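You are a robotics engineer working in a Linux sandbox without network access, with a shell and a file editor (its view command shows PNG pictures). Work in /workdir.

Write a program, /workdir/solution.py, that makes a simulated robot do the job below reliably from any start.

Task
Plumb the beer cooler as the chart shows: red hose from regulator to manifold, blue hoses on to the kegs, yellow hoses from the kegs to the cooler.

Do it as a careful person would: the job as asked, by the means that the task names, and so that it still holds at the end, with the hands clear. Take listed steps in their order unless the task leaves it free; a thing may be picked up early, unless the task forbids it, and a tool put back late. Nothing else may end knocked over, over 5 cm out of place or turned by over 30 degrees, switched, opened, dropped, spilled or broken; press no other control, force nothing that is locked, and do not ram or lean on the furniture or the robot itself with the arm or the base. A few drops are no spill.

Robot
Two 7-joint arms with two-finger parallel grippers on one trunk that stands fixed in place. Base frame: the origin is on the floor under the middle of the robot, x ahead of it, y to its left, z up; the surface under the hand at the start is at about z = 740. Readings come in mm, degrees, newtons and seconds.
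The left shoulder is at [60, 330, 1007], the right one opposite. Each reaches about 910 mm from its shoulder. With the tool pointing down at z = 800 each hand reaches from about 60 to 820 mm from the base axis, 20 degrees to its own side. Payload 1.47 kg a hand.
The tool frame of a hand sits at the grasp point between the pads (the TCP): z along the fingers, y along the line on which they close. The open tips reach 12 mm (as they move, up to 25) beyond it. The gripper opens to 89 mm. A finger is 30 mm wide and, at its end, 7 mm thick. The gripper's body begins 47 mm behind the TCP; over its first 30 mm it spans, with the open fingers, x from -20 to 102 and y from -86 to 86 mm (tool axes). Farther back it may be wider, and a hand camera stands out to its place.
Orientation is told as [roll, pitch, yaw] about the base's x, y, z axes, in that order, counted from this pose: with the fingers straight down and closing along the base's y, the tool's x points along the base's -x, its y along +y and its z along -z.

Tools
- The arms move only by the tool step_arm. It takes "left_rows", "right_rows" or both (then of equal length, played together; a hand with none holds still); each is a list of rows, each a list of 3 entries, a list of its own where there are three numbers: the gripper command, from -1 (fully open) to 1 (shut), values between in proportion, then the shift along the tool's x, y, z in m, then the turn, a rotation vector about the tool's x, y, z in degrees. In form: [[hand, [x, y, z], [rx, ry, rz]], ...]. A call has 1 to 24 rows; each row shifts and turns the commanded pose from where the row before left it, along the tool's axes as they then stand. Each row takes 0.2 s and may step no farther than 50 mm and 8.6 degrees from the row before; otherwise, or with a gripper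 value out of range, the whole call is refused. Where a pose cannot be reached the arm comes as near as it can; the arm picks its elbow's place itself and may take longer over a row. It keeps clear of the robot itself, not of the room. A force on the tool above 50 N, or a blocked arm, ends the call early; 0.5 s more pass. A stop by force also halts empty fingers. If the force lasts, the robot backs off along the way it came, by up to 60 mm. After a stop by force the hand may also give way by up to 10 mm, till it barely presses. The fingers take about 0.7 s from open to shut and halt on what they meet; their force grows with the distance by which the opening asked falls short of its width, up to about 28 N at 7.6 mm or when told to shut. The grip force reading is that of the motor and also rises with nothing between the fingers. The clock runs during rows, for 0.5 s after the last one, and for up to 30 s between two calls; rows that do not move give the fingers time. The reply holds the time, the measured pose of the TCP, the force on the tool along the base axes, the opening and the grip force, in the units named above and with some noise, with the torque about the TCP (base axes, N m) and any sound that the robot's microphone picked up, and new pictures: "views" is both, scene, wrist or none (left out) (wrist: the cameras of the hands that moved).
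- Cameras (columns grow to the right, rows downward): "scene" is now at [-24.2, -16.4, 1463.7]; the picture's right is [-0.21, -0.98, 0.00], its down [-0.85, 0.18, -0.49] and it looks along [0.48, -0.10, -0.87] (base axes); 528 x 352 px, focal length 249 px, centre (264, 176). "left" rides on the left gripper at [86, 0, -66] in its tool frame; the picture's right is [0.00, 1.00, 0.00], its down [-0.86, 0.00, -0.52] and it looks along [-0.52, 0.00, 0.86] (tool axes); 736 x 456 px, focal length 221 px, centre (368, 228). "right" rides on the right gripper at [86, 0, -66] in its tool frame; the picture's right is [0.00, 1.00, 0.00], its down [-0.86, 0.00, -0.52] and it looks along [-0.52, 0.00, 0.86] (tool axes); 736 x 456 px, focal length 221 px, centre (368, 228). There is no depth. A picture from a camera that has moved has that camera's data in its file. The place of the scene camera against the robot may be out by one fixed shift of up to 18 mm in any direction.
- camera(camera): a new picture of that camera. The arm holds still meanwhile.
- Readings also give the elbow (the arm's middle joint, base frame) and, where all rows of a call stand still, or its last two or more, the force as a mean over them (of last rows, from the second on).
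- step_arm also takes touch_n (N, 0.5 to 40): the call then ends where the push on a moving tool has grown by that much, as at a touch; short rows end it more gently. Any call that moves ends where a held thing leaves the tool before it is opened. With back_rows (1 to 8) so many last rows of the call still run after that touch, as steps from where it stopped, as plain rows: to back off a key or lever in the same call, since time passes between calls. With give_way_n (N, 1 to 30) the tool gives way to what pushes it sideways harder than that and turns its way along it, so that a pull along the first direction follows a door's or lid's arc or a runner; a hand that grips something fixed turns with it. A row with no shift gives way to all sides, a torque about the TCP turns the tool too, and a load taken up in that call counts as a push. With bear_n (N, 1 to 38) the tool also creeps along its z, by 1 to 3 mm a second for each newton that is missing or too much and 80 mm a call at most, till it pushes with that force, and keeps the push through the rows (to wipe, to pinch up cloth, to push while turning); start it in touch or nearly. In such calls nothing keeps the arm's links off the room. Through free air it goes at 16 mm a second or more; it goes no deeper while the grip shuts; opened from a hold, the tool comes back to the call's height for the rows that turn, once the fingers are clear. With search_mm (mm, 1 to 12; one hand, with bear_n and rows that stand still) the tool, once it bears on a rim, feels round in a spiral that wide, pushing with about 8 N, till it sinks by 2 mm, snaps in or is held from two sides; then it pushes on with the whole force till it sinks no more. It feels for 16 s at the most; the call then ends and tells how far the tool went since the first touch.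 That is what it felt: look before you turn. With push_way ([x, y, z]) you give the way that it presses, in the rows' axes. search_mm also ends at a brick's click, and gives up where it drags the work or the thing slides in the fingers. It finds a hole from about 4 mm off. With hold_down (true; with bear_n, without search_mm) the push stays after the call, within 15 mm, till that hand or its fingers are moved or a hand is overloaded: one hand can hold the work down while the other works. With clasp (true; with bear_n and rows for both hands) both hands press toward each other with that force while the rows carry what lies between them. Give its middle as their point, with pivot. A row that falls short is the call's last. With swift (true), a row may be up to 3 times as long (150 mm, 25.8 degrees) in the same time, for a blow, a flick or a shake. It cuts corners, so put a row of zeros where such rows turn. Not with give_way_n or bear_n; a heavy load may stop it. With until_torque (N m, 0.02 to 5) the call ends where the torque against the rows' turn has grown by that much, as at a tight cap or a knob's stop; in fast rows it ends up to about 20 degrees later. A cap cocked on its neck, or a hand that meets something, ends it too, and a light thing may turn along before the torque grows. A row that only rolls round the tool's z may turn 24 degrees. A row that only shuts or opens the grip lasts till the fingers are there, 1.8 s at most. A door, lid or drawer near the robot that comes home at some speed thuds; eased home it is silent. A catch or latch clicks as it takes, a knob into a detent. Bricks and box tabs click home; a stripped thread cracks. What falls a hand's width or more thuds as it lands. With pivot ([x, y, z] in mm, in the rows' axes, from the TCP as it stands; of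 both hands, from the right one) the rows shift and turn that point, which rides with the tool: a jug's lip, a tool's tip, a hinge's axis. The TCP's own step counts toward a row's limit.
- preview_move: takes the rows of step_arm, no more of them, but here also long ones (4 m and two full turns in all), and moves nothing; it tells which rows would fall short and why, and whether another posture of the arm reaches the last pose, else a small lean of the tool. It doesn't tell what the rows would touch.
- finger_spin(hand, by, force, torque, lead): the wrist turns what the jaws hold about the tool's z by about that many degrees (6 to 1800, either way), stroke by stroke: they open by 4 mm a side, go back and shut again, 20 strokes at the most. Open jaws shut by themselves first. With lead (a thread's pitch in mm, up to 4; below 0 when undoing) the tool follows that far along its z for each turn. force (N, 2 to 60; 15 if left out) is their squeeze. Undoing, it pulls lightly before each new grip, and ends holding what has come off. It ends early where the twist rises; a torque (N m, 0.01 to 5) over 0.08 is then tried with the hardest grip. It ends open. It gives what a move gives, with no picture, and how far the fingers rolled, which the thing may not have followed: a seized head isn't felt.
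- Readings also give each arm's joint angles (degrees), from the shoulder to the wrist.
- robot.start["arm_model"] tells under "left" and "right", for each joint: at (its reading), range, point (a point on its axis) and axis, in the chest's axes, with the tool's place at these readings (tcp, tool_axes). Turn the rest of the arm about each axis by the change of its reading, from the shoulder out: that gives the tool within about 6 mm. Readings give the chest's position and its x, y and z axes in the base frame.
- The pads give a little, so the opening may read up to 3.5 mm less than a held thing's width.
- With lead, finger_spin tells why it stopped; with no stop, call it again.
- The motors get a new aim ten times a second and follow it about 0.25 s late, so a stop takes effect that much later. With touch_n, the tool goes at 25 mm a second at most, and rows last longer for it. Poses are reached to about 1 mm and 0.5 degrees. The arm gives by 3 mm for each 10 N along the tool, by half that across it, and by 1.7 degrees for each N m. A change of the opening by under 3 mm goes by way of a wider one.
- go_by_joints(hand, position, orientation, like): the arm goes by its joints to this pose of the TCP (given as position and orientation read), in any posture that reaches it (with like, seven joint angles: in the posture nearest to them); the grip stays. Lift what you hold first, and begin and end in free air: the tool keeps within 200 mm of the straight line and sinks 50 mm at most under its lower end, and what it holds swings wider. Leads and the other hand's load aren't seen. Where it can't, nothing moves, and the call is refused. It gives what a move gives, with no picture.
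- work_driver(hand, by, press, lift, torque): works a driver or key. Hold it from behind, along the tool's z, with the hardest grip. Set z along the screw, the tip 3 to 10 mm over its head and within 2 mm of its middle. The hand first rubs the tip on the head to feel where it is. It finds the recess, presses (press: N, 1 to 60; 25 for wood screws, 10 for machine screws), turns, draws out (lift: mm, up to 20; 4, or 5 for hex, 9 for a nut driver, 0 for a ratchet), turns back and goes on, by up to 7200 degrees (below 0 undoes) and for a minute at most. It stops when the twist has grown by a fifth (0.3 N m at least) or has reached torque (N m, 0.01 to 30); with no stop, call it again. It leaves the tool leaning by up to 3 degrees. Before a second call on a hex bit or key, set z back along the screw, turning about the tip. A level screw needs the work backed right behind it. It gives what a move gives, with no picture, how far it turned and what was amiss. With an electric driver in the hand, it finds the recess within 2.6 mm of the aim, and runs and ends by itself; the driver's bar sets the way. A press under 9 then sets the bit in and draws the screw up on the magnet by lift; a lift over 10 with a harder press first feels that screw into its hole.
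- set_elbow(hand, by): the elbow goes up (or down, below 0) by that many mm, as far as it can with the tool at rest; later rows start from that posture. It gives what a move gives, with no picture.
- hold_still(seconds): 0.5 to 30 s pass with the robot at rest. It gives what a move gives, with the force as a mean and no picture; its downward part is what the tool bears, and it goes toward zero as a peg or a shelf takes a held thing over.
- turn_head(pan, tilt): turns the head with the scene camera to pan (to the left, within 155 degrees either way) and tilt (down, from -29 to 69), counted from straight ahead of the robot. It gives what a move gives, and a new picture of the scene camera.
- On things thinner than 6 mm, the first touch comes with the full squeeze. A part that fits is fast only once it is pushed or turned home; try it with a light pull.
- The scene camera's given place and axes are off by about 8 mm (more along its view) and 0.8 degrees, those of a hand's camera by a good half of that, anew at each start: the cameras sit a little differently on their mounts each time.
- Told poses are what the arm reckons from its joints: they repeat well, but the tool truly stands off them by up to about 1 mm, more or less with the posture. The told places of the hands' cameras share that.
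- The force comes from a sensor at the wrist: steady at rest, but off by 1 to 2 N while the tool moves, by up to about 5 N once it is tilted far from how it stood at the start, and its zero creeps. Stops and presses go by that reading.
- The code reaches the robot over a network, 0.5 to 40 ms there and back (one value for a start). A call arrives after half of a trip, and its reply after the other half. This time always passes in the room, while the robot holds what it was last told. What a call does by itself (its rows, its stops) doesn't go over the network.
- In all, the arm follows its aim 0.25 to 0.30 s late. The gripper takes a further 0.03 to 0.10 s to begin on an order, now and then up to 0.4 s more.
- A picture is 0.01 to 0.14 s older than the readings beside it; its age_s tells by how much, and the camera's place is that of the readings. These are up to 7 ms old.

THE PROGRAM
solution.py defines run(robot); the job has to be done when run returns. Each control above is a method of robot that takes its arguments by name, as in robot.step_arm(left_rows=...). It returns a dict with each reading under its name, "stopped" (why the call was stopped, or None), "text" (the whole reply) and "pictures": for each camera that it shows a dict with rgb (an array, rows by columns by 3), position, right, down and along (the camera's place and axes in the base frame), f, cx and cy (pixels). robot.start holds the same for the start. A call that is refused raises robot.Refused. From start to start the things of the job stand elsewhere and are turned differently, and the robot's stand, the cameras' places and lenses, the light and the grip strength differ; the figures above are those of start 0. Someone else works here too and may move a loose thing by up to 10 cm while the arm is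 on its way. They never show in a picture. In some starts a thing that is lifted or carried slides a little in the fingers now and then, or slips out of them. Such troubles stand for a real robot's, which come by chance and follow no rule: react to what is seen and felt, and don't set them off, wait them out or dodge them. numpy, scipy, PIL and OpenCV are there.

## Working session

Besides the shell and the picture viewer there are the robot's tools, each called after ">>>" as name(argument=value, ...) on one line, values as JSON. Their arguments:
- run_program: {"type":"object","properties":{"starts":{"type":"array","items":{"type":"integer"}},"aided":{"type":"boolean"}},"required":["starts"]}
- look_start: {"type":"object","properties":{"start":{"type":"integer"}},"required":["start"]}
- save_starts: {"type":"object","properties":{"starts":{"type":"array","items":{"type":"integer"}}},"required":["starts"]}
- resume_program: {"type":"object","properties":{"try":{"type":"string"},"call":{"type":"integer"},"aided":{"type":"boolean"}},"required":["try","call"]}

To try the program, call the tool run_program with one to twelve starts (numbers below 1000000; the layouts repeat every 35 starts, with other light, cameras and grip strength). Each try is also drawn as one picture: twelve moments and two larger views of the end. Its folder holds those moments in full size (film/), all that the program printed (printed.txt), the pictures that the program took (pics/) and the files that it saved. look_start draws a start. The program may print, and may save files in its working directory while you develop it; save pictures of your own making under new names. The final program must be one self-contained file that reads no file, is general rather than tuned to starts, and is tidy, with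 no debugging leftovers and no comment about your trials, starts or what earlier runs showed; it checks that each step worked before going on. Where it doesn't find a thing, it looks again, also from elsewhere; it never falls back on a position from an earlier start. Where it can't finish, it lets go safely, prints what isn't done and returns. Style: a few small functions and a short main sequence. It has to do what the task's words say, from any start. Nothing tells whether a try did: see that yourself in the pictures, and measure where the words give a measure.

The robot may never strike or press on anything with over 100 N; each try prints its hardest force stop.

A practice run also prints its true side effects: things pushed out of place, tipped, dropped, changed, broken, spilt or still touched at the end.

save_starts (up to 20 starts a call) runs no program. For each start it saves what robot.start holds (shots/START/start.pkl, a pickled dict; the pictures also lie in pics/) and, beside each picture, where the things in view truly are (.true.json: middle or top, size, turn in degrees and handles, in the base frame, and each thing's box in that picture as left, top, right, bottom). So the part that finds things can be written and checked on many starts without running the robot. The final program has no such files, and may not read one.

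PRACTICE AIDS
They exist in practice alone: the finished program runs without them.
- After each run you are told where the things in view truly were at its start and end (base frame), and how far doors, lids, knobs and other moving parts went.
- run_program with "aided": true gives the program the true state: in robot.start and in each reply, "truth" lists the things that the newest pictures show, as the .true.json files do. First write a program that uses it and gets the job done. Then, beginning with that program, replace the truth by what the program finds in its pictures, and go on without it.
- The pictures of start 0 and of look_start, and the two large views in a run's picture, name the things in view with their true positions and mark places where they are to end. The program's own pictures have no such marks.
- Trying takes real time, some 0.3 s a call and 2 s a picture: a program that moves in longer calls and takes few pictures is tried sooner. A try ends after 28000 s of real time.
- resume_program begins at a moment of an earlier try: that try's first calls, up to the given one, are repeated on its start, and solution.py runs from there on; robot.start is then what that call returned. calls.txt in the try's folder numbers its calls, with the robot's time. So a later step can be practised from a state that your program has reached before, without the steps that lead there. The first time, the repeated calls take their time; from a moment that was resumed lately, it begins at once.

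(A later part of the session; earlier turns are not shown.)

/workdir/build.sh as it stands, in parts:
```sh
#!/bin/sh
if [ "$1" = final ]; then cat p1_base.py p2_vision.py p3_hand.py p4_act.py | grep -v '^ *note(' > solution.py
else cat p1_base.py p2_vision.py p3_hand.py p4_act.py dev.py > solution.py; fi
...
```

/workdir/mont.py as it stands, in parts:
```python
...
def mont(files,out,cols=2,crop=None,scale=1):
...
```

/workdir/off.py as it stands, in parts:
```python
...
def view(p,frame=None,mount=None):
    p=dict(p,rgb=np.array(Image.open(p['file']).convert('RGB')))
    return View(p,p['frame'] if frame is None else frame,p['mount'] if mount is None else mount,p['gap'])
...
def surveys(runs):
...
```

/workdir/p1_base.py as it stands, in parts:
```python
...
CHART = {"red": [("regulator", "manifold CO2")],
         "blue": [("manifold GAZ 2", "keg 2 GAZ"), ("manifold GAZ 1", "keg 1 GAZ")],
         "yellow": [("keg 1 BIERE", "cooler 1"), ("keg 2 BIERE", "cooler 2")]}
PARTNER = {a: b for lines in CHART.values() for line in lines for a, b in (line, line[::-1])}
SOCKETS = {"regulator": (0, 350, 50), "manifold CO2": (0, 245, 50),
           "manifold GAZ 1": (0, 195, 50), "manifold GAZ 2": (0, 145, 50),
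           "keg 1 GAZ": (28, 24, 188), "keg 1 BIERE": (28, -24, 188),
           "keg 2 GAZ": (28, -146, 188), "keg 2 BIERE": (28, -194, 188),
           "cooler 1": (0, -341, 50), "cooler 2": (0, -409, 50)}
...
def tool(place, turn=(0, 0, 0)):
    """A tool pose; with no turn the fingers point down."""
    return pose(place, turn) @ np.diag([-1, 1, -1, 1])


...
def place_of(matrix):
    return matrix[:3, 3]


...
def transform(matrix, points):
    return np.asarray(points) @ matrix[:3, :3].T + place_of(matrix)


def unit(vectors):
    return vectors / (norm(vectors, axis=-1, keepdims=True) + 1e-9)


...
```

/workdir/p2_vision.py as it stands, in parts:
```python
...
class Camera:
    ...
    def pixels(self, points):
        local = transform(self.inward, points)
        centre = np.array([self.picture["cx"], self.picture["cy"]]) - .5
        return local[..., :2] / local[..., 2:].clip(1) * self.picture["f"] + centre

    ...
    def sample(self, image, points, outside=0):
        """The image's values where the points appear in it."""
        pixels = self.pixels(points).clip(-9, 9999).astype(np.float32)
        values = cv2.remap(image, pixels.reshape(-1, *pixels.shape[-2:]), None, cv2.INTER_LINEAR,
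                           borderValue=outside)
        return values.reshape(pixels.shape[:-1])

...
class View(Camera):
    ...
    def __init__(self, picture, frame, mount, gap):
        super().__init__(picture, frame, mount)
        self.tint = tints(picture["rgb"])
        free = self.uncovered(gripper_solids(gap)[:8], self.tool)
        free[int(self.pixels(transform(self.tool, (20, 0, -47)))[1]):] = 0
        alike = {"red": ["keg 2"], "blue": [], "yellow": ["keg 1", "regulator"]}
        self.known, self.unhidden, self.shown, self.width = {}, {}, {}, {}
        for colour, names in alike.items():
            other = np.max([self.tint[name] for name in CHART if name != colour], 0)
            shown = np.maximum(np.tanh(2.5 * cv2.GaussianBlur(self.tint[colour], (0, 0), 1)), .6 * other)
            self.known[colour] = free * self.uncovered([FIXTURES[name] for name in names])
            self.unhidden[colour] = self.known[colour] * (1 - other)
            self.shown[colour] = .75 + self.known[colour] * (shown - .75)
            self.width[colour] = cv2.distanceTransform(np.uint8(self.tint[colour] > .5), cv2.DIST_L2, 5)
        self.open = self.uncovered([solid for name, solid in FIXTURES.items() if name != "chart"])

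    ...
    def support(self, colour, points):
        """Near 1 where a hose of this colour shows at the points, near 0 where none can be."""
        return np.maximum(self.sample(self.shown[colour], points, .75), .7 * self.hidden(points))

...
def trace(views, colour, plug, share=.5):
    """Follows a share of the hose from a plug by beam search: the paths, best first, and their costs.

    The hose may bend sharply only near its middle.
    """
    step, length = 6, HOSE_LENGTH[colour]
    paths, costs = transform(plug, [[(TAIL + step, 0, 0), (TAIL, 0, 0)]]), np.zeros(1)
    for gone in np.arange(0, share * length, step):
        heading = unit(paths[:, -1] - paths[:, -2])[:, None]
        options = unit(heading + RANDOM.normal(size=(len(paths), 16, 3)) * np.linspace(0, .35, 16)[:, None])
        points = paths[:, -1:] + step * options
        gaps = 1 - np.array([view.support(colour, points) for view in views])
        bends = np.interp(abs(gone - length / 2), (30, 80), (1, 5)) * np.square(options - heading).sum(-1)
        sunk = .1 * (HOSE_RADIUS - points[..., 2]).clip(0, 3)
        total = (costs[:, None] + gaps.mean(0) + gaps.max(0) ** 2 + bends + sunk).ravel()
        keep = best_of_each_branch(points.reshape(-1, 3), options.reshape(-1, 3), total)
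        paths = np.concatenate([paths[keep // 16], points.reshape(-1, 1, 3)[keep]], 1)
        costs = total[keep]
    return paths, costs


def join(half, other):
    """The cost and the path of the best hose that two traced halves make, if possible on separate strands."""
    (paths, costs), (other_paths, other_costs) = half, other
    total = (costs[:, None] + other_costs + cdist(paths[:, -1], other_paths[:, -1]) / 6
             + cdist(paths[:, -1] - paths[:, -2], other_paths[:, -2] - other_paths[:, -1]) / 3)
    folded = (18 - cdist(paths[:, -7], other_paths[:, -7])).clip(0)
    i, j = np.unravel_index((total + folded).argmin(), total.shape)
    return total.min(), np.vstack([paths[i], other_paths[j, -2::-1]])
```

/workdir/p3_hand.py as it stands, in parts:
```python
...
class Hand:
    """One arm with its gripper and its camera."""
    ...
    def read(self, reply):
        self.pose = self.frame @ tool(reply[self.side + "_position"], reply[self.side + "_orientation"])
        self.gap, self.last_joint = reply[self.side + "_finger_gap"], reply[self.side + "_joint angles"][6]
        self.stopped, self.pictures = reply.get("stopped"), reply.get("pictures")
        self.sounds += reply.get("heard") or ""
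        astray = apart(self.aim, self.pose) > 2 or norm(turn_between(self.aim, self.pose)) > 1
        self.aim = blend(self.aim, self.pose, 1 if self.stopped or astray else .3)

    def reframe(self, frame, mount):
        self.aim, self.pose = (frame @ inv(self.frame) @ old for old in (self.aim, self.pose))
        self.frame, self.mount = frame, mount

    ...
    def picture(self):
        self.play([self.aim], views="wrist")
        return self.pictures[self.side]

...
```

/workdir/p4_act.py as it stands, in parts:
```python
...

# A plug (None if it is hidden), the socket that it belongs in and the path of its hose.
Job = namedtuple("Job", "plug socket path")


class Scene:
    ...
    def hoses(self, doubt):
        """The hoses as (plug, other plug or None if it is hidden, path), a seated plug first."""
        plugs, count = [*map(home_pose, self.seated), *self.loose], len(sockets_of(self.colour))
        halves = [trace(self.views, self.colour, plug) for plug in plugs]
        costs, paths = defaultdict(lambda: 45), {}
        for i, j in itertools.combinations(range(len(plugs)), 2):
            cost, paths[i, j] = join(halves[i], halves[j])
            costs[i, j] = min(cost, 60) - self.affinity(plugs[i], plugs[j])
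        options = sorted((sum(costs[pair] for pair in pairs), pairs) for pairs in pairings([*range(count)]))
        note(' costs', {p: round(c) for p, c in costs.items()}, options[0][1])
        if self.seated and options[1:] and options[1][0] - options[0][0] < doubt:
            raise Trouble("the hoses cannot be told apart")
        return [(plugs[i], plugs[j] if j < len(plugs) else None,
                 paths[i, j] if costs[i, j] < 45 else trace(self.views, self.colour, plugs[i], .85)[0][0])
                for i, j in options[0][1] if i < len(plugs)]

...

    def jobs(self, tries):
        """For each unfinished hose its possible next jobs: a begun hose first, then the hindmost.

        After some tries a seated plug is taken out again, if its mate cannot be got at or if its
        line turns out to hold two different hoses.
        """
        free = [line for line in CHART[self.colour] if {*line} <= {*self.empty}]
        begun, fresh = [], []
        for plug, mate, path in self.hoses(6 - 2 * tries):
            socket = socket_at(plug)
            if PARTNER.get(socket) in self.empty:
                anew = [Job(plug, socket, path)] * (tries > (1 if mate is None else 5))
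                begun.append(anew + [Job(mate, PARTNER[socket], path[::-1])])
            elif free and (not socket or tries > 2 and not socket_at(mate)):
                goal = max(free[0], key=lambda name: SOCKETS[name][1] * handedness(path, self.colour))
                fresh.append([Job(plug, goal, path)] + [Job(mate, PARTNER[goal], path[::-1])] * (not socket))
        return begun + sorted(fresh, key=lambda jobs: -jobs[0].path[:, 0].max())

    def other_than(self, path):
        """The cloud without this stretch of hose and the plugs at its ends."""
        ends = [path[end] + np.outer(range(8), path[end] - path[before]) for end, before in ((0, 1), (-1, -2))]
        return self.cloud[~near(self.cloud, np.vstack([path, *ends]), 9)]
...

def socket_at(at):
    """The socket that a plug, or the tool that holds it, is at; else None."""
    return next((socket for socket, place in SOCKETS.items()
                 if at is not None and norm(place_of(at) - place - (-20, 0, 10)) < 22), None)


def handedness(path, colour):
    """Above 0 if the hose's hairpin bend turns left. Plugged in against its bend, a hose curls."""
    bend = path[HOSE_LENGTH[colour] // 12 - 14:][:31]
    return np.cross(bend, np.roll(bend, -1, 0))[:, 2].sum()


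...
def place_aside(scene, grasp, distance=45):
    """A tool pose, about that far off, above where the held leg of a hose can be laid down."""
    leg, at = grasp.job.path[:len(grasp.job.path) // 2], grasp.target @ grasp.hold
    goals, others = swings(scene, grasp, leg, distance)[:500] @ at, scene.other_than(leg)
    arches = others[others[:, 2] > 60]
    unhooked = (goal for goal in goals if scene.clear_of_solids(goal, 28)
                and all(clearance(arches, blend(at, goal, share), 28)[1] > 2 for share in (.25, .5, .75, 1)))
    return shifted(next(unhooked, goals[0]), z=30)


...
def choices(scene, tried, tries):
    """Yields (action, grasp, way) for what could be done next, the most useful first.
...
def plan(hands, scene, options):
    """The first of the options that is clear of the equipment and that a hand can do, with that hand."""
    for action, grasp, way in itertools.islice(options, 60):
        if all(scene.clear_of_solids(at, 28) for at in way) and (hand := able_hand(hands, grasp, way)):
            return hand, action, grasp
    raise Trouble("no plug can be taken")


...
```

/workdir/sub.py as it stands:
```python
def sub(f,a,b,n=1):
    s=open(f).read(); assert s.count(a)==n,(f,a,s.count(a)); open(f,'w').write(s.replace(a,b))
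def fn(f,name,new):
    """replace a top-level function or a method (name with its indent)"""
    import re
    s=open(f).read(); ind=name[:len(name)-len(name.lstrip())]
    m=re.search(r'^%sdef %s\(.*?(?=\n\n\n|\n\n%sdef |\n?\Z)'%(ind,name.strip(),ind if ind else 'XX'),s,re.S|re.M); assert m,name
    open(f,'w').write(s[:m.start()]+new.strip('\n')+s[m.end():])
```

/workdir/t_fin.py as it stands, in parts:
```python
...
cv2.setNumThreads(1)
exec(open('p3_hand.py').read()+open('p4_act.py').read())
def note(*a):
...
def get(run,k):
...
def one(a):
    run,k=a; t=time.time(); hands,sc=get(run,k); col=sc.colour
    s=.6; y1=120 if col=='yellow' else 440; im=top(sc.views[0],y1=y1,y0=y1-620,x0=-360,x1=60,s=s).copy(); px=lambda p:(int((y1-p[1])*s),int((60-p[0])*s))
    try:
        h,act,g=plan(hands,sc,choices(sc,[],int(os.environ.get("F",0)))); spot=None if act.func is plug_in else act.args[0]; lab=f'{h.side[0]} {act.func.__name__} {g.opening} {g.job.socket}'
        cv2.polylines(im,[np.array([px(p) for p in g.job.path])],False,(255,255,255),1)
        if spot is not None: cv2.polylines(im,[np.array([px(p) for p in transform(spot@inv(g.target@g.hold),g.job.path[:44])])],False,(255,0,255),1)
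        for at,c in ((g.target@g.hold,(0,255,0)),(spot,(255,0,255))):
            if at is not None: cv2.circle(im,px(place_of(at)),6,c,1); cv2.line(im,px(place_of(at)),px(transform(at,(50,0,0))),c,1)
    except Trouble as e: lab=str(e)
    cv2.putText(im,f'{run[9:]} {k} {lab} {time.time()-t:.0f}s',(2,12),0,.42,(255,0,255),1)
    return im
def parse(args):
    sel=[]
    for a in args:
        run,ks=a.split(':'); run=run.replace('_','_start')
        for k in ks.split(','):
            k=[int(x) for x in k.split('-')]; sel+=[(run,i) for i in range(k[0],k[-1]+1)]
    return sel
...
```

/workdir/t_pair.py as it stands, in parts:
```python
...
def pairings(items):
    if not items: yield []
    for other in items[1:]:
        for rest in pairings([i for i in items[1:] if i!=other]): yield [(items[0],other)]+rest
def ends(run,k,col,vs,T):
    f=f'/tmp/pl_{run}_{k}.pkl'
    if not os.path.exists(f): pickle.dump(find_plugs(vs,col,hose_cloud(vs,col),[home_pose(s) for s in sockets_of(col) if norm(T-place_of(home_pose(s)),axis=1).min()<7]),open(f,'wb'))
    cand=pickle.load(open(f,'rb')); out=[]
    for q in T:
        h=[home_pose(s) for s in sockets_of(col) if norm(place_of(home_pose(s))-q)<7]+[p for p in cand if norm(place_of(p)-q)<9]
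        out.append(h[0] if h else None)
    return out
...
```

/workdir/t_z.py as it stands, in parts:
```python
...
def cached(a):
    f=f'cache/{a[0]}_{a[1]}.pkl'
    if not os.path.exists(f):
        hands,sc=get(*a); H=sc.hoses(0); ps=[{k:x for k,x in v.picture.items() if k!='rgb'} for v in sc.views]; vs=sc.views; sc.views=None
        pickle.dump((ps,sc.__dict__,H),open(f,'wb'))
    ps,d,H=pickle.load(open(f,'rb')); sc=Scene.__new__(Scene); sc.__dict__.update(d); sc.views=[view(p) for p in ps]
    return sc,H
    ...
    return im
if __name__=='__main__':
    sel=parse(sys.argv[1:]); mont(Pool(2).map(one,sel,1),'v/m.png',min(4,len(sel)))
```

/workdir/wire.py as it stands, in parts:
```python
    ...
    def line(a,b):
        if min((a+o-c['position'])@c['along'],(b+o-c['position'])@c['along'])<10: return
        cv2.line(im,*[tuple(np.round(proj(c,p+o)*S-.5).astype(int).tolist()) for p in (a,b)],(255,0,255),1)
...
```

View /workdir/v/m.png

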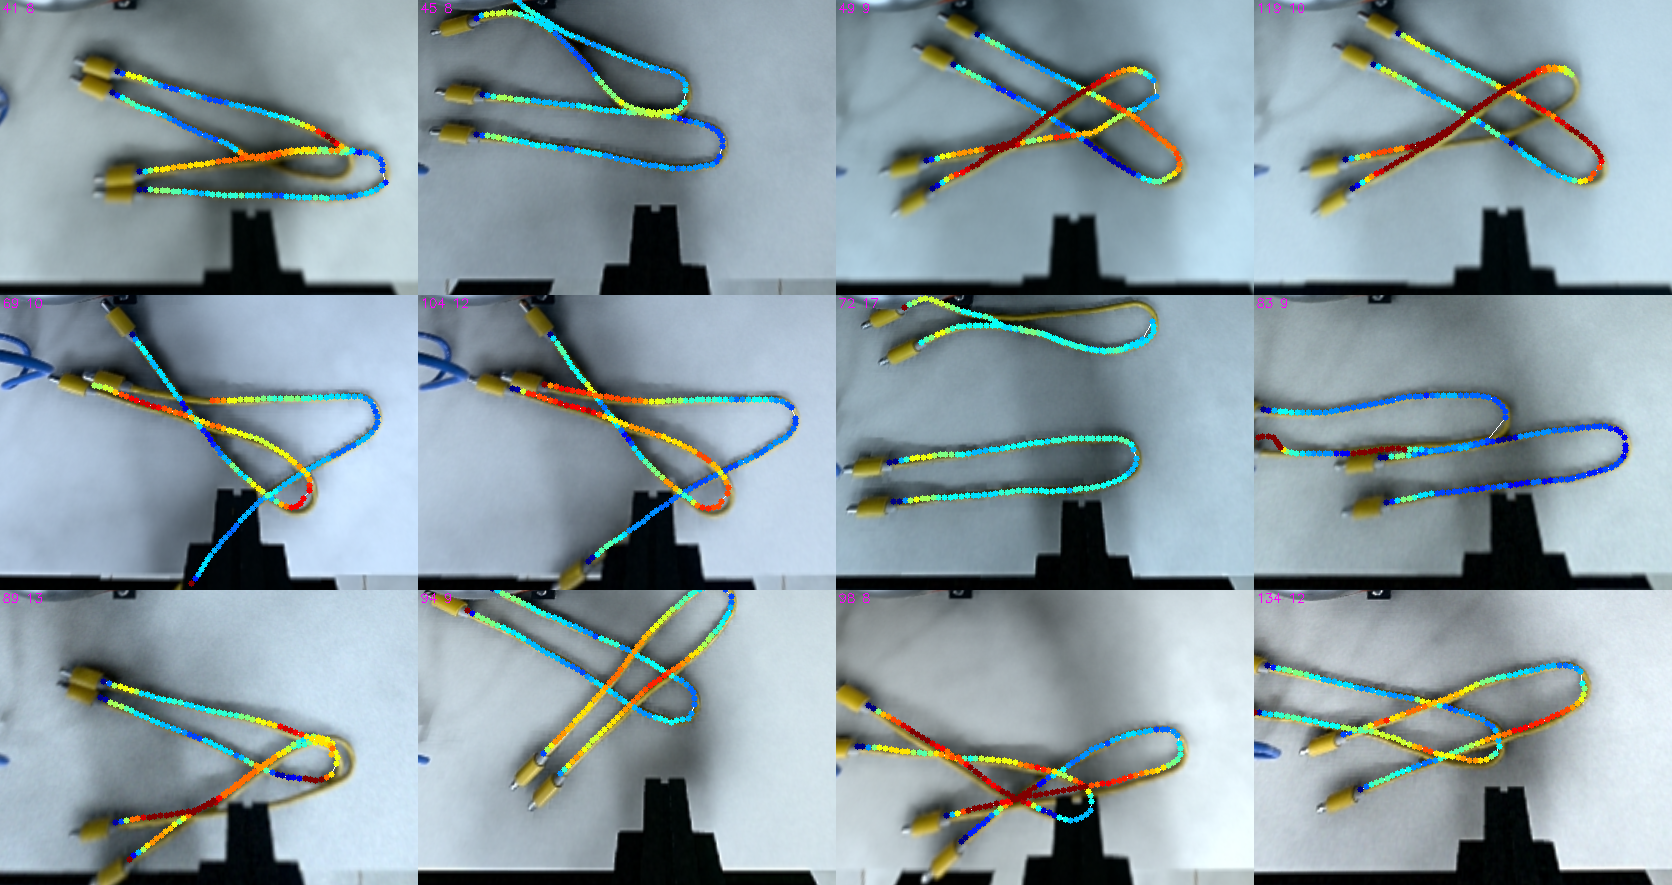

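```bash
cd /workdir && python3 - <<'E'
from sub import *
sub('p2_vision.py','''    folded = (18 - cdist(paths[:, -7], other_paths[:, -7])).clip(0)
    i, j = np.unravel_index((total + folded).argmin(), total.shape)
''','''    spread = np.min([cdist(paths[:, -10, :2], other_paths[:, k, :2]) for k in range(-16, -3)], 0)
    i, j = np.unravel_index((total - spread.clip(6, 14)).argmin(), total.shape)
''')
E
time OMP_NUM_THREADS=1 python3 t_z.py 020_41:8 020_45:8 020_49:9 024_119:10 020_69:10 024_104:12 021_72:17 021_83:9 021_89:13 021_94:9 021_98:8 024_134:12; python3 -c "
from PIL import Image
i=Image.open('v/m.png'); i.resize((i.width*3//4,i.height*3//4),Image.LANCZOS).save('v/m.png')"
```

```text
real	0m25.200s
user	0m42.751s
sys	0m4.448s
```

View /workdir/v/m.png

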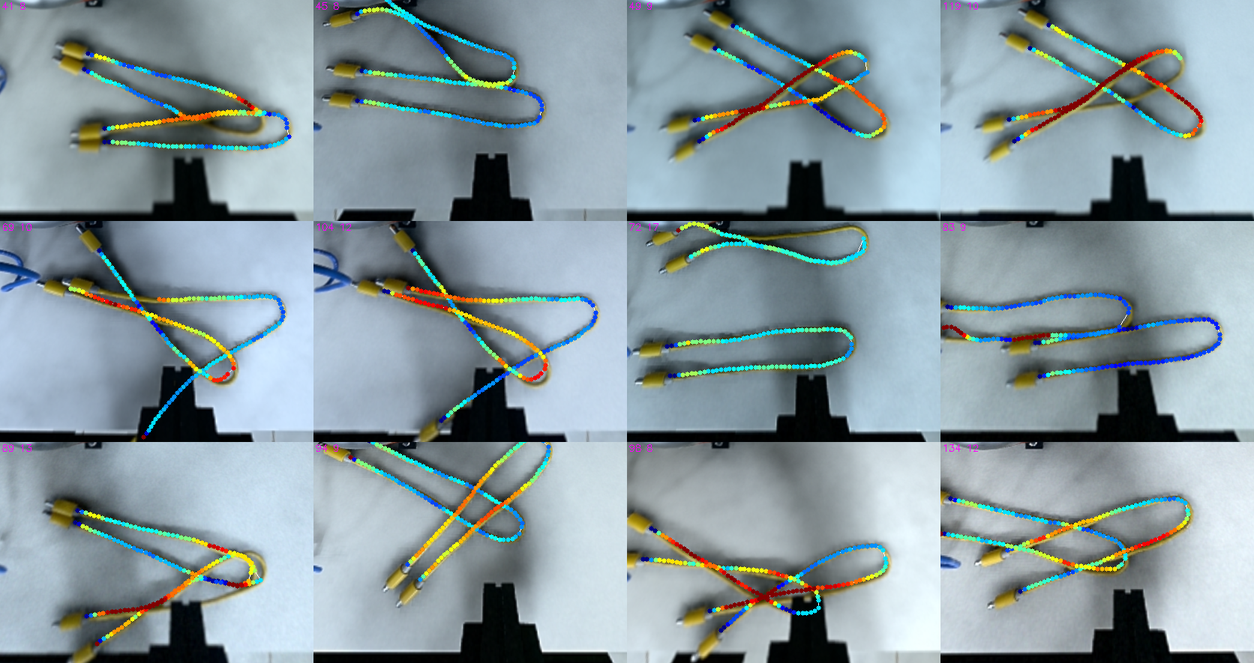

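```bash
cd /workdir && cat > t_beam.py <<'E'
from t_z import *
def one(a):
    sc,H=cached(a); col=sc.colour; ims=[]
    for plug in sc.loose:
        s=.8; y1=-40 if col=='yellow' else 440; im=top(sc.views[0 if col=='yellow' else 3],y1=y1,y0=y1-440,x0=-330,x1=-20,s=s).copy(); px=lambda p:(int((y1-p[1])*s),int((-20-p[0])*s))
        P,C=trace(sc.views,col,plug)
        for p,c in list(zip(P,C))[::-1]:
            k=cv2.applyColorMap(np.uint8([[np.clip((c-C[0])/12*255,0,255)]]),cv2.COLORMAP_JET)[0,0,::-1]
            cv2.polylines(im,[np.array([px(q) for q in p])],False,k.tolist(),1)
        cv2.putText(im,f'{a[0][9:]} {C[0]:.1f} {C[-1]:.1f}',(2,12),0,.42,(255,0,255),1); ims.append(im)
    return (ims+[0*ims[0]]*4)[:4]
mont(sum(Pool(2).map(one,parse(sys.argv[1:]),1),[]),'v/m.png',4)
E
OMP_NUM_THREADS=1 python3 t_beam.py 024_119:10 021_89:13 020_41:8
```

```text
(no output)
```

View /workdir/v/m.png

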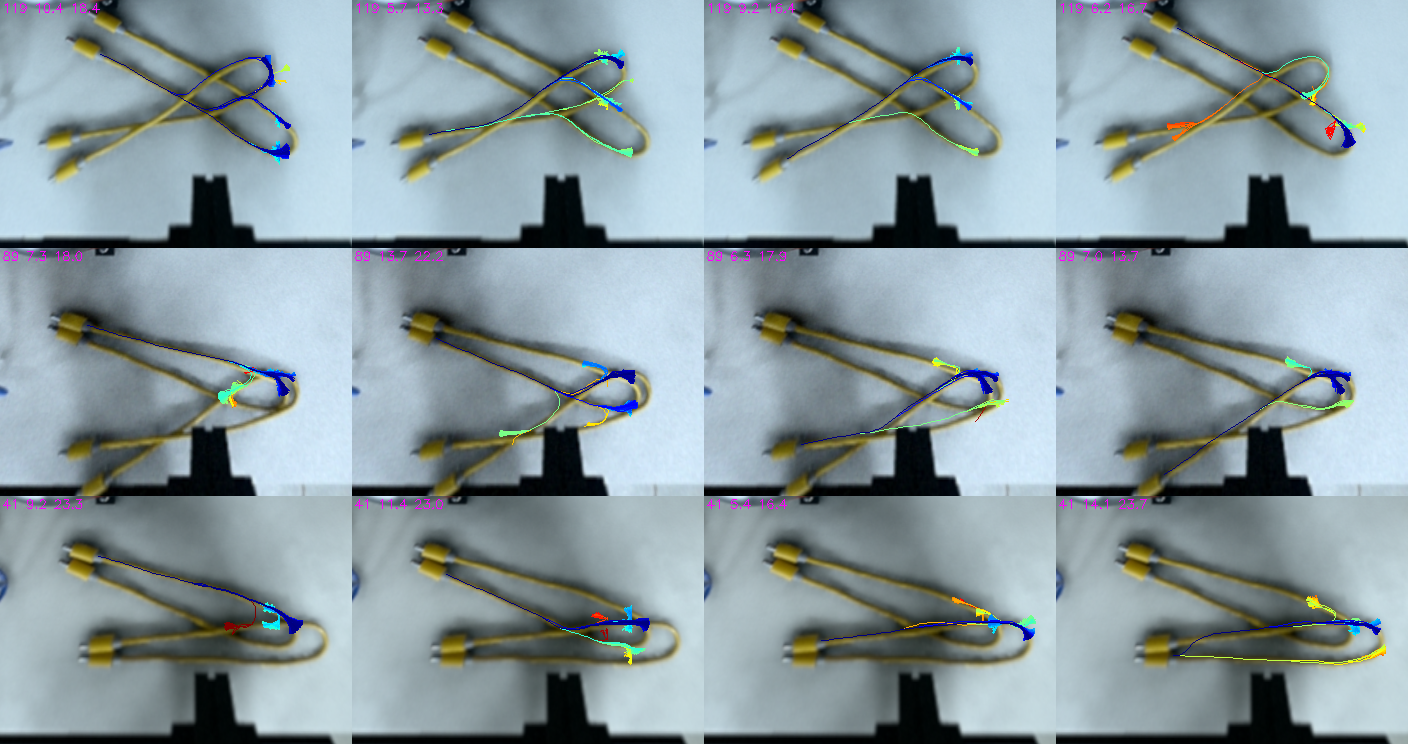

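```bash
cd /workdir && cat > t_x.py <<'E'
from t_z import *
ims=[]
for a in parse(sys.argv[1:]):
    sc,H=cached(a); col=sc.colour
    for plug in sc.loose:
        P,C=trace(sc.views,col,plug); p=P[0]
        g=1-np.array([v.support(col,p[None])[0] for v in sc.views]); h=unit(np.diff(p,axis=0))
        print(a,'cost %.1f'%C[0],'gaps',g.mean(1),'mean %.1f max2 %.1f bend %.1f sunk %.1f z %.1f'%(g.mean(0).sum(),(g.max(0)**2).sum(),5*np.square(np.diff(h,axis=0)).sum(),.1*(3-p[:,2]).clip(0,3).sum(),p[:,2].mean()))
    for v in sc.views:
        c=v.pixels(np.array([-170,-280,5])).astype(int); x,y=max(0,c[0]-150),max(0,c[1]-90)
        ims.append(np.dstack([v.tint[col],v.shown[col],v.shown[col]]).clip(0,1).__mul__(255).astype(np.uint8)[y:y+180,x:x+300])
mont(ims,'v/m.png',4)
E
python3 t_x.py 024_119:10 020_41:8
```

```text
('024_start119', 10) cost 10.4 gaps [0.1  0.07 0.07 0.26] mean 5.9 max2 5.5 bend 4.9 sunk 0.0 z 7.4
('024_start119', 10) cost 5.7 gaps [0.07 0.05 0.07 0.17] mean 4.1 max2 3.7 bend 2.0 sunk 0.0 z 12.7
('024_start119', 10) cost 9.2 gaps [0.1  0.06 0.07 0.25] mean 5.5 max2 5.8 bend 1.8 sunk 0.0 z 11.5
('024_start119', 10) cost 6.2 gaps [0.1  0.06 0.07 0.18] mean 4.8 max2 3.9 bend 2.0 sunk 0.0 z 8.9
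('020_start41', 8) cost 9.2 gaps [0.07 0.06 0.08 0.29] mean 5.8 max2 6.1 bend 1.4 sunk 0.0 z 5.5
('020_start41', 8) cost 11.5 gaps [0.13 0.06 0.08 0.3 ] mean 6.4 max2 7.2 bend 1.3 sunk 0.0 z 6.6
('020_start41', 8) cost 5.1 gaps [0.12 0.06 0.07 0.14] mean 4.6 max2 3.1 bend 1.4 sunk 0.0 z 8.7
('020_start41', 8) cost 14.2 gaps [0.19 0.13 0.14 0.2 ] mean 7.7 max2 6.4 bend 3.9 sunk 0.1 z 6.6
```

View /workdir/v/m.png

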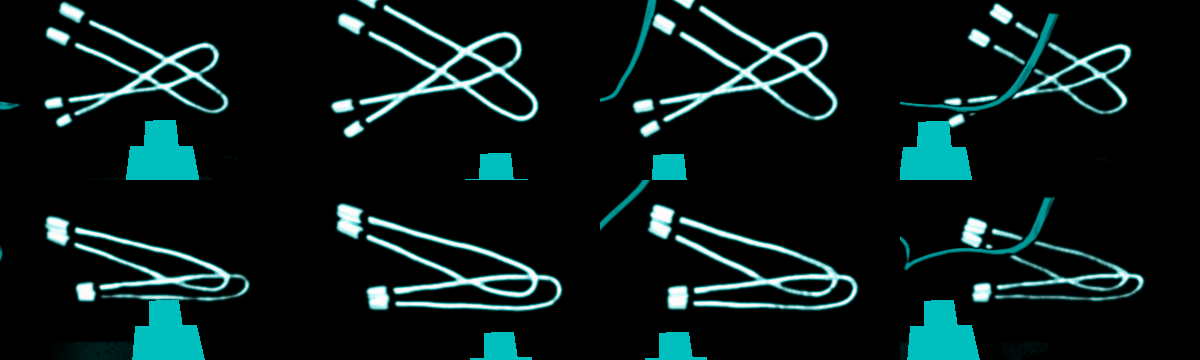

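```bash
cd /workdir && cat > t_pair3.py <<'E'
from t_pair import *
src=open('p2_vision.py').read()
def variant(gain,bend,mid=1):
    g=dict(globals()); s=src.replace('np.tanh(2.5 *',f'np.tanh({gain} *').replace('(30, 80), (1, 5)',f'(30, 80), ({mid}, {bend})'); exec(s,g); return g
VS=eval(os.environ['VS']); G=[variant(*v) for v in VS]
def one(a):
    run,k,col,ps,T,pairs=a
    if len(pairs)<2 or not os.path.exists(f'/tmp/pl_{run}_{k}.pkl') or os.path.exists(f'/tmp/easy_{run}_{k}'): return
    E=ends(run,k,col,None,T)
    if any(e is None for e in E): return
    ps=[dict(p,rgb=np.array(Image.open(p['file']).convert('RGB'))) for p in ps]; out=[]
    for g in G:
        vs=[g['View'](p,p['frame'],p['mount'],p['gap']) for p in ps]; H=[g['trace'](vs,col,e) for e in E]
        J={p:(H[p[0]][1][:,None]+H[p[1]][1]+cdist(H[p[0]][0][:,-1],H[p[1]][0][:,-1])/6+cdist(H[p[0]][0][:,-1]-H[p[0]][0][:,-2],H[p[1]][0][:,-2]-H[p[1]][0][:,-1])/3).min() for p in itertools.combinations(range(len(E)),2)}
        C=[(sum(J[p] for p in P),{frozenset(p) for p in P}==pairs) for P in pairings(list(range(len(E))))]
        true=[c for c,ok in C if ok][0]; out+=[true,min([c for c,ok in C if not ok]+[true+99])-true]
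        if len(out)==2 and out[1]>14 and VS[0]==(2.5,5): open(f'/tmp/easy_{run}_{k}','w'); return
    return run,k,np.array(out)
R=[r for r in Pool(2).map(one,list(surveys([os.path.basename(d) for a in sys.argv[1:] for d in sorted(glob.glob('runs/'+a+'*'))])),4) if r]
A=np.array([r[2] for r in R]); print(len(R))
for i,v in enumerate(VS): print(v,np.sort(A[:,2*i+1])[:20].round(1),'med %.1f'%np.median(A[:,2*i+1]), np.quantile(A[:,2*i],[.5,.9,1]))
E
time VS="[(2.5,5),(5,5),(5,10),(8,10),(5,10,2)]" OMP_NUM_THREADS=1 python3 t_pair3.py 020 018
```

```text
50
(2.5, 5) [-3.3 -1.3 -1.1 -0.6 -0.   0.1  0.1  0.1  0.5  1.1  1.2  1.3  1.5  1.9  2.6  2.9  3.   3.1  3.3  3.3] med 6.3 [26.34 51.16 83.26]
(5, 5) [-3.6 -1.7 -1.4 -1.1 -0.8 -0.6 -0.  -0.   0.1  0.2  0.3  0.4  0.9  0.9  1.2  1.5  1.9  2.9  3.3  3.9] med 5.5 [12.42 27.53 68.04]
(5, 10) [-4.4 -1.6 -0.8 -0.4 -0.4 -0.2 -0.1  0.4  0.5  0.5  0.9  1.   1.   1.2  2.8  2.9  3.8  4.2  4.8  5.4] med 7.7 [15.04 30.36 88.94]
(8, 10) [-3.9 -2.2 -1.  -0.4 -0.1  0.3  0.5  0.5  0.6  0.6  1.   1.6  1.6  1.9  3.1  3.3  3.4  4.1  4.1  5.4] med 5.9 [12.84 28.6  44.67]
(5, 10, 2) [-3.7 -3.  -0.4  0.3  0.4  0.6  0.6  0.7  1.1  1.2  1.5  1.7  2.7  2.7  3.1  3.3  3.8  4.8  5.3  5.4] med 7.2 [16.98 32.07 52.6 ]
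real	8m55.737s
user	17m2.905s
sys	0m14.211s
```

```bash
cd /workdir && python3 - <<'E'
from sub import *
sub('p2_vision.py','np.tanh(2.5 *','np.tanh(5 *')
sub('p2_vision.py','(30, 80), (1, 5)','(30, 80), (2, 10)')
E
OMP_NUM_THREADS=1 python3 t_z.py 020_41:8 020_45:8 020_49:9 024_119:10 020_69:10 024_104:12 021_72:17 021_83:9 021_89:13 021_94:9 021_98:8 024_134:12; python3 -c "
from PIL import Image
i=Image.open('v/m.png'); i.resize((i.width*3//4,i.height*3//4),Image.LANCZOS).save('v/m.png')"
```

```text
(no output)
```

View /workdir/v/m.png

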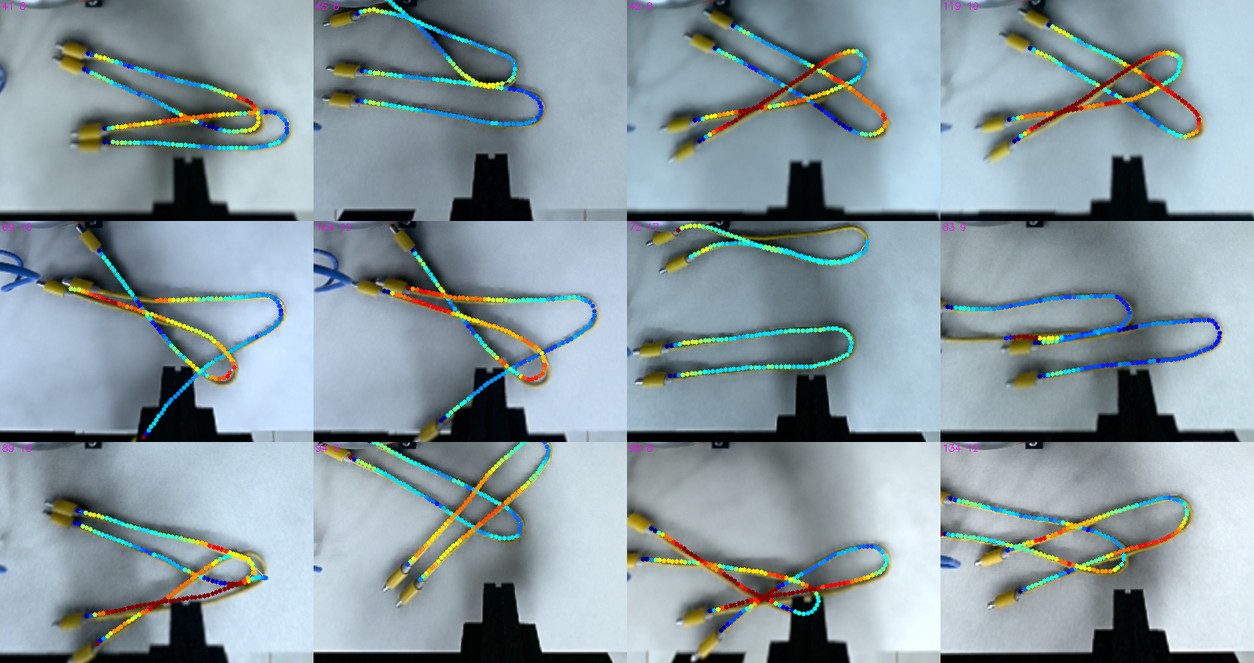

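```bash
cd /workdir && python3 - <<'E'
from sub import *
s=open('p2_vision.py').read().rstrip('\n')+'''


def fine_heights(views, colour, path):
    """The heights along the path of a hose that lies on the table or on other hoses."""
    levels, sideways = np.arange(0, 24, .5), unit(np.cross(np.gradient(path, axis=0), (0, 0, 1)))
    ground = (path * (1, 1, 0))[:, None] + sideways[:, None] * np.arange(-5, 5.1, .5)[:, None]
    points = ground[:, :, None] + levels[:, None] * (0, 0, 1)
    match = sum(view.sample(cv2.GaussianBlur(view.tint[colour], (0, 0), 1.5), points) for view in views)
    return levels[cv2.GaussianBlur(match.max(1), (1, 7), 1.5).argmax(1)]


def layer_of(views, colour, leg, other):
    """-1 if the leg of a hose passes under the other hose, 1 if only over it, 0 if they do not cross."""
    i, j = np.nonzero(cdist(leg, other, w=(1, 1, .02)) < 4.5)
    steps = fine_heights(views, colour, leg)[i] - fine_heights(views, colour, other)[j]
    return -1 if any(steps < -2) else int(any(steps > 2))
'''
open('p2_vision.py','w').write(s)
f='p4_act.py'
sub(f,'''# A plug (None if it is hidden), the socket that it belongs in and the path of its hose.
Job = namedtuple("Job", "plug socket path")
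''','''# A plug (None if it is hidden), the socket that it belongs in, its hose's path and its leg's layer in a pile.
Job = namedtuple("Job", "plug socket path layer", defaults=[0])
''')
sub(f,'defaultdict(lambda: 45)','defaultdict(lambda: 40)')
sub(f,'min(cost, 60)','min(cost, 55)')
sub(f,'if costs[i, j] < 45','if costs[i, j] < 40')
sub(f,'if self.seated and options[1:] and','if self.seated and self.loose and options[1:] and')
fn(f,'    jobs','''
    def jobs(self, tries):
        """The possible next jobs in groups: those of a begun hose first, then the uppermost, then the hindmost.

        After some tries a seated plug is taken out again, if its mate cannot be got at or if its
        line turns out to hold two different hoses.
        """
        free = [line for line in CHART[self.colour] if {*line} <= {*self.empty}]
        begun, fresh, hoses = [], defaultdict(list), self.hoses(6 - 2 * tries)
        for plug, mate, path in hoses:
            socket, others = socket_at(plug), [other for *_, other in hoses if other is not path]
            if PARTNER.get(socket) in self.empty:
                anew = [Job(plug, socket, path)] * (tries > (1 if mate is None else 5))
                begun.append(anew + [Job(mate, PARTNER[socket], path[::-1])])
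            elif free and (not socket or tries > 2 and not socket_at(mate)):
                goal = max(free[0], key=lambda name: SOCKETS[name][1] * handedness(path, self.colour))
                for job in [Job(plug, goal, path)] + [Job(mate, PARTNER[goal], path[::-1])] * (not socket):
                    layer = sum(layer_of(self.views, self.colour, leg_of(job), other) for other in others)
                    fresh[layer, path[:, 0].max()].append(job._replace(layer=layer))
        return begun + [fresh[rank] for rank in sorted(fresh, reverse=True)]
''')
sub(f,'''def socket_at(at):''','''def leg_of(job):
    """The half of the hose from the job's plug to the hairpin bend."""
    return job.path[:len(job.path) // 2]


def socket_at(at):''')
sub(f,'leg, at = grasp.job.path[:len(grasp.job.path) // 2], grasp.target','leg, at = leg_of(grasp.job), grasp.target')
E
cat > t_pl.py <<'E'
# like t_fin but cached scenes
from t_z import *
def one(a):
    t=time.time(); sc,H=cached(a); col=sc.colour; run,k=a
    hands=[Hand(R(),s) for s in ('left','right')]
    for h in hands: h.aim=tool((290,480*h.sign,1030),(0,0,180)); h.last_joint=20; h.reframe(sc.views[0].picture['frame'],np.eye(4))
    s=.6; y1=90 if col=='yellow' else 440; im=top(sc.views[0 if col=='yellow' else 3],y1=y1,y0=y1-620,x0=-350,x1=40,s=s).copy(); px=lambda p:(int((y1-p[1])*s),int((40-p[0])*s))
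    F=int(os.environ.get("F",0))
    try:
        J=sc.jobs(F); sc.jobs=lambda t:J
        for gi,G in enumerate(J):
            for j in G: cv2.putText(im,f'{j.layer}',px(j.path[0]+(12,30,0)),0,.45,(255,0,0),1)
        h,act,g=plan(hands,sc,choices(sc,[],F)); spot=None if act.func is plug_in else act.args[0]; lab=f'{h.side[0]} {act.func.__name__} {g.opening} {g.job.socket}'
        cv2.polylines(im,[np.array([px(p) for p in g.job.path])],False,(255,255,255),1)
        if spot is not None: cv2.polylines(im,[np.array([px(p) for p in transform(spot@inv(g.target@g.hold),g.job.path[:44])])],False,(255,0,255),1)
        else: cv2.polylines(im,[np.array([px(place_of(p)) for p in [g.target,*act.args[2],*act.args[3]]])],False,(0,255,255),1)
        for at,c in ((g.target@g.hold,(0,255,0)),(spot,(255,0,255))):
            if at is not None: cv2.circle(im,px(place_of(at)),6,c,1); cv2.line(im,px(place_of(at)),px(transform(at,(50,0,0))),c,1)
    except Trouble as e: lab=str(e)
    cv2.putText(im,f'{run[9:]} {k} {lab}',(2,12),0,.42,(255,0,255),1)
    return im
if __name__=='__main__':
    sel=parse(sys.argv[1:]); mont(Pool(2).map(one,sel,1),'v/m.png',min(4,len(sel)))
E
echo "020_41:8 020_45:8 020_49:9 024_119:10 020_69:10 024_104:12 021_72:17 021_83:9 021_89:13 021_94:9 021_98:8 024_134:12" > woven.txt
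time OMP_NUM_THREADS=1 python3 t_pl.py $(cat woven.txt)
```

```text
real	0m28.886s
user	0m49.239s
sys	0m3.811s
```

View /workdir/v/m.png

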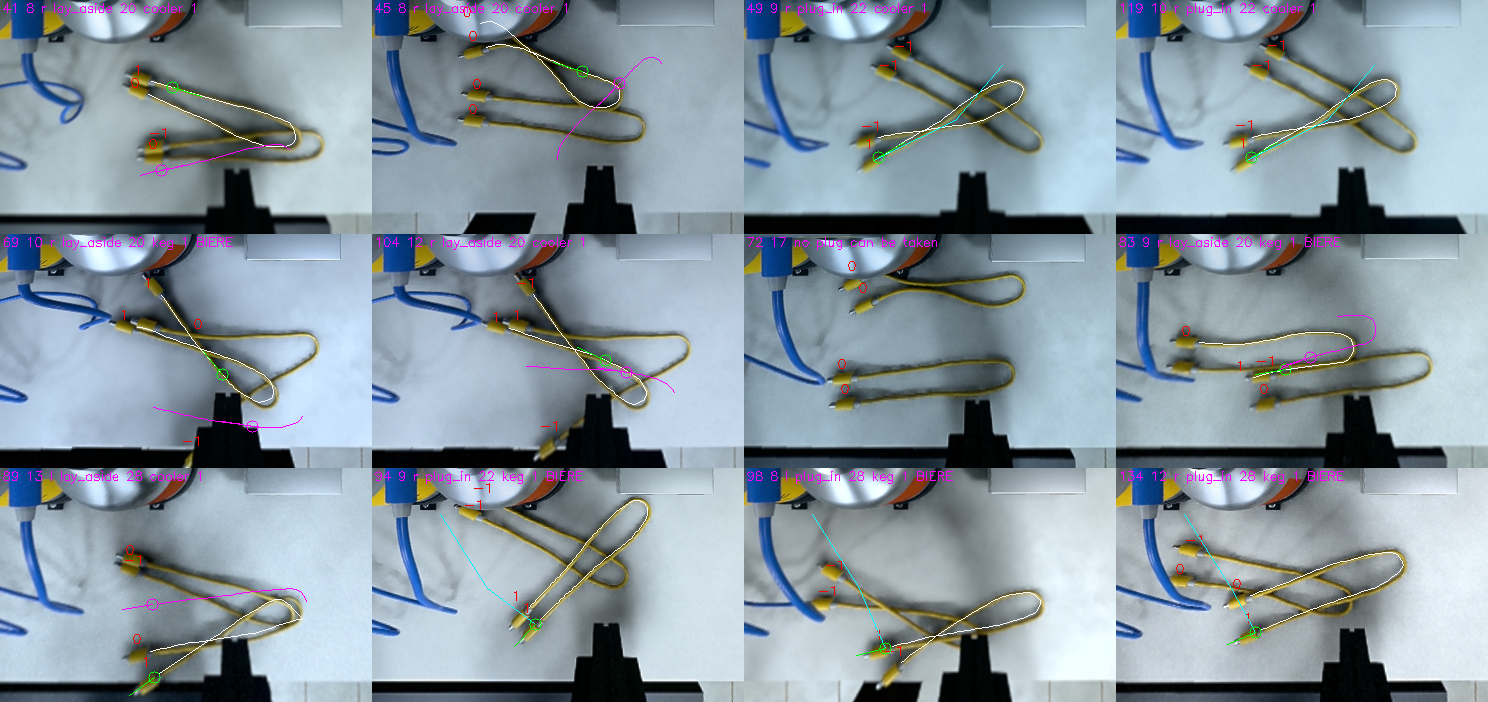

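```bash
cd /workdir && cat > t_x.py <<'E'
from t_z import *
from scipy.ndimage import median_filter, gaussian_filter1d
def prof(views,colour,path,sig):
    levels, sideways = np.arange(0, 24, .5), unit(np.cross(np.gradient(path, axis=0), (0, 0, 1)))
    ground = (path * (1, 1, 0))[:, None] + sideways[:, None] * np.arange(-4, 4.1, .5)[:, None]
    points = ground[:, :, None] + levels[:, None] * (0, 0, 1)
    m = sum(view.sample(cv2.GaussianBlur(view.tint[colour], (0, 0), sig), points) for view in views).max(1)
    return [levels[gaussian_filter1d(m,1.5,axis=0).argmax(1)],levels[gaussian_filter1d(m,3,axis=0).argmax(1)],median_filter(levels[m.argmax(1)],7),path[:,2]]
def one(a):
    sc,_=cached(a); H=sc.hoses(0); A,B=H[0][2],H[1][2]; o=f'{a[0][9:]}: '
    if A[[0,-1],0].mean()<B[[0,-1],0].mean(): A,B=B,A
    i,j=np.nonzero(cdist(A,B,w=(1,1,.02))<4.5); za,zb=np.array(prof(sc.views,sc.colour,A,1.2)),np.array(prof(sc.views,sc.colour,B,1.2))
    c=abs(np.cross(unit(np.gradient(A,axis=0))[i],unit(np.gradient(B,axis=0))[j])[:,2]); left=set(range(len(i)))
    while left:
        k=min(left); g=[n for n in left if abs(i[n]-i[k])<6 and abs(j[n]-j[k])<6]; left-=set(g)
        o+='(%d,%d s%.1f %s) '%(*A[i[k],:2],c[g].mean(),' '.join('%+.1f'%x for x in (za[:,i[g]]-zb[:,j[g]]).mean(1)))
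    return o
print('\n'.join(Pool(2).map(one,parse(sys.argv[1:]),1)))
E
OMP_NUM_THREADS=1 python3 t_x.py $(cat woven.txt) 021_99:11
```

```text
41: (-179,-401 s1.0 +4.5 +4.5 +4.5 +4.7) (-188,-310 s0.5 -0.6 -4.2 -1.8 -4.4) 
45: (-136,-269 s0.2 +0.4 +0.8 +0.5 +3.7) 
49: (-113,-300 s0.9 -5.2 -6.5 -6.8 -4.6) (-136,-342 s0.8 +3.7 +4.7 +4.2 -4.1) (-160,-294 s0.7 -5.3 -6.3 -9.5 -5.5) (-142,-263 s0.9 -7.5 -11.0 -10.5 -4.9) 
119: (-142,-265 s0.9 -8.0 -10.0 -9.5 -11.6) (-160,-296 s0.7 -5.5 -7.2 -8.8 -2.1) (-140,-349 s0.9 +4.0 +4.8 +4.0 +5.9) (-115,-308 s0.9 -5.3 -5.3 -5.7 +1.5) 
69: (-231,-320 s0.9 +3.2 +5.0 +5.0 +0.8) (-209,-361 s1.0 +3.5 +4.5 +5.5 +5.5) 
104: (-124,-224 s0.7 -4.0 -5.0 -4.5 -1.1) (-225,-316 s0.9 +4.0 +6.0 +7.5 +2.8) (-206,-359 s0.9 +6.0 +6.5 +5.0 +4.2) 
72: 
83: (-170,-301 s0.2 +1.2 -0.2 -0.9 -2.6) (-181,-267 s0.0 -0.1 -0.2 -0.1 -2.0) (-185,-231 s0.1 +0.2 -0.2 +0.2 -1.3) (-188,-195 s0.0 +3.3 +2.2 +4.6 +1.1) 
89: (-177,-374 s0.2 +0.7 +2.0 +0.6 +8.9) (-212,-387 s0.4 +0.4 -3.2 -2.4 -8.6) (-207,-315 s0.8 -1.2 -4.0 -3.8 -6.1) 
94: (-123,-237 s1.0 -4.5 -5.0 -5.0 +3.3) (-139,-263 s0.9 -5.0 -5.0 -5.3 +3.3) (-110,-306 s0.9 -4.8 -5.5 -5.5 +0.4) (-89,-270 s1.0 -5.8 -5.0 -6.0 +2.2) 
98: (-237,-233 s0.6 -2.5 -3.7 -2.5 +4.8) (-237,-233 s0.8 -2.0 -1.5 -0.5 +9.9) (-227,-299 s0.9 -5.0 -6.5 -5.0 -0.9) (-210,-275 s0.8 +2.5 +5.5 +5.0 +7.8) 
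134: (-137,-223 s0.6 -1.5 -3.8 -3.8 -5.7) (-174,-296 s1.0 -6.0 -4.8 -7.2 -5.9) (-194,-249 s0.5 +3.2 +4.2 +3.5 +9.7) (-168,-157 s0.5 +1.0 +1.8 -0.8 -0.2) 
99: (-135,-218 s0.6 -1.5 -3.5 -1.5 -0.8) (-172,-295 s1.0 -6.0 -5.0 -6.0 -5.1) (-195,-242 s0.5 +3.2 +5.0 +5.2 +2.0) (-166,-157 s0.5 +1.2 +1.8 -0.5 +0.4) 
```

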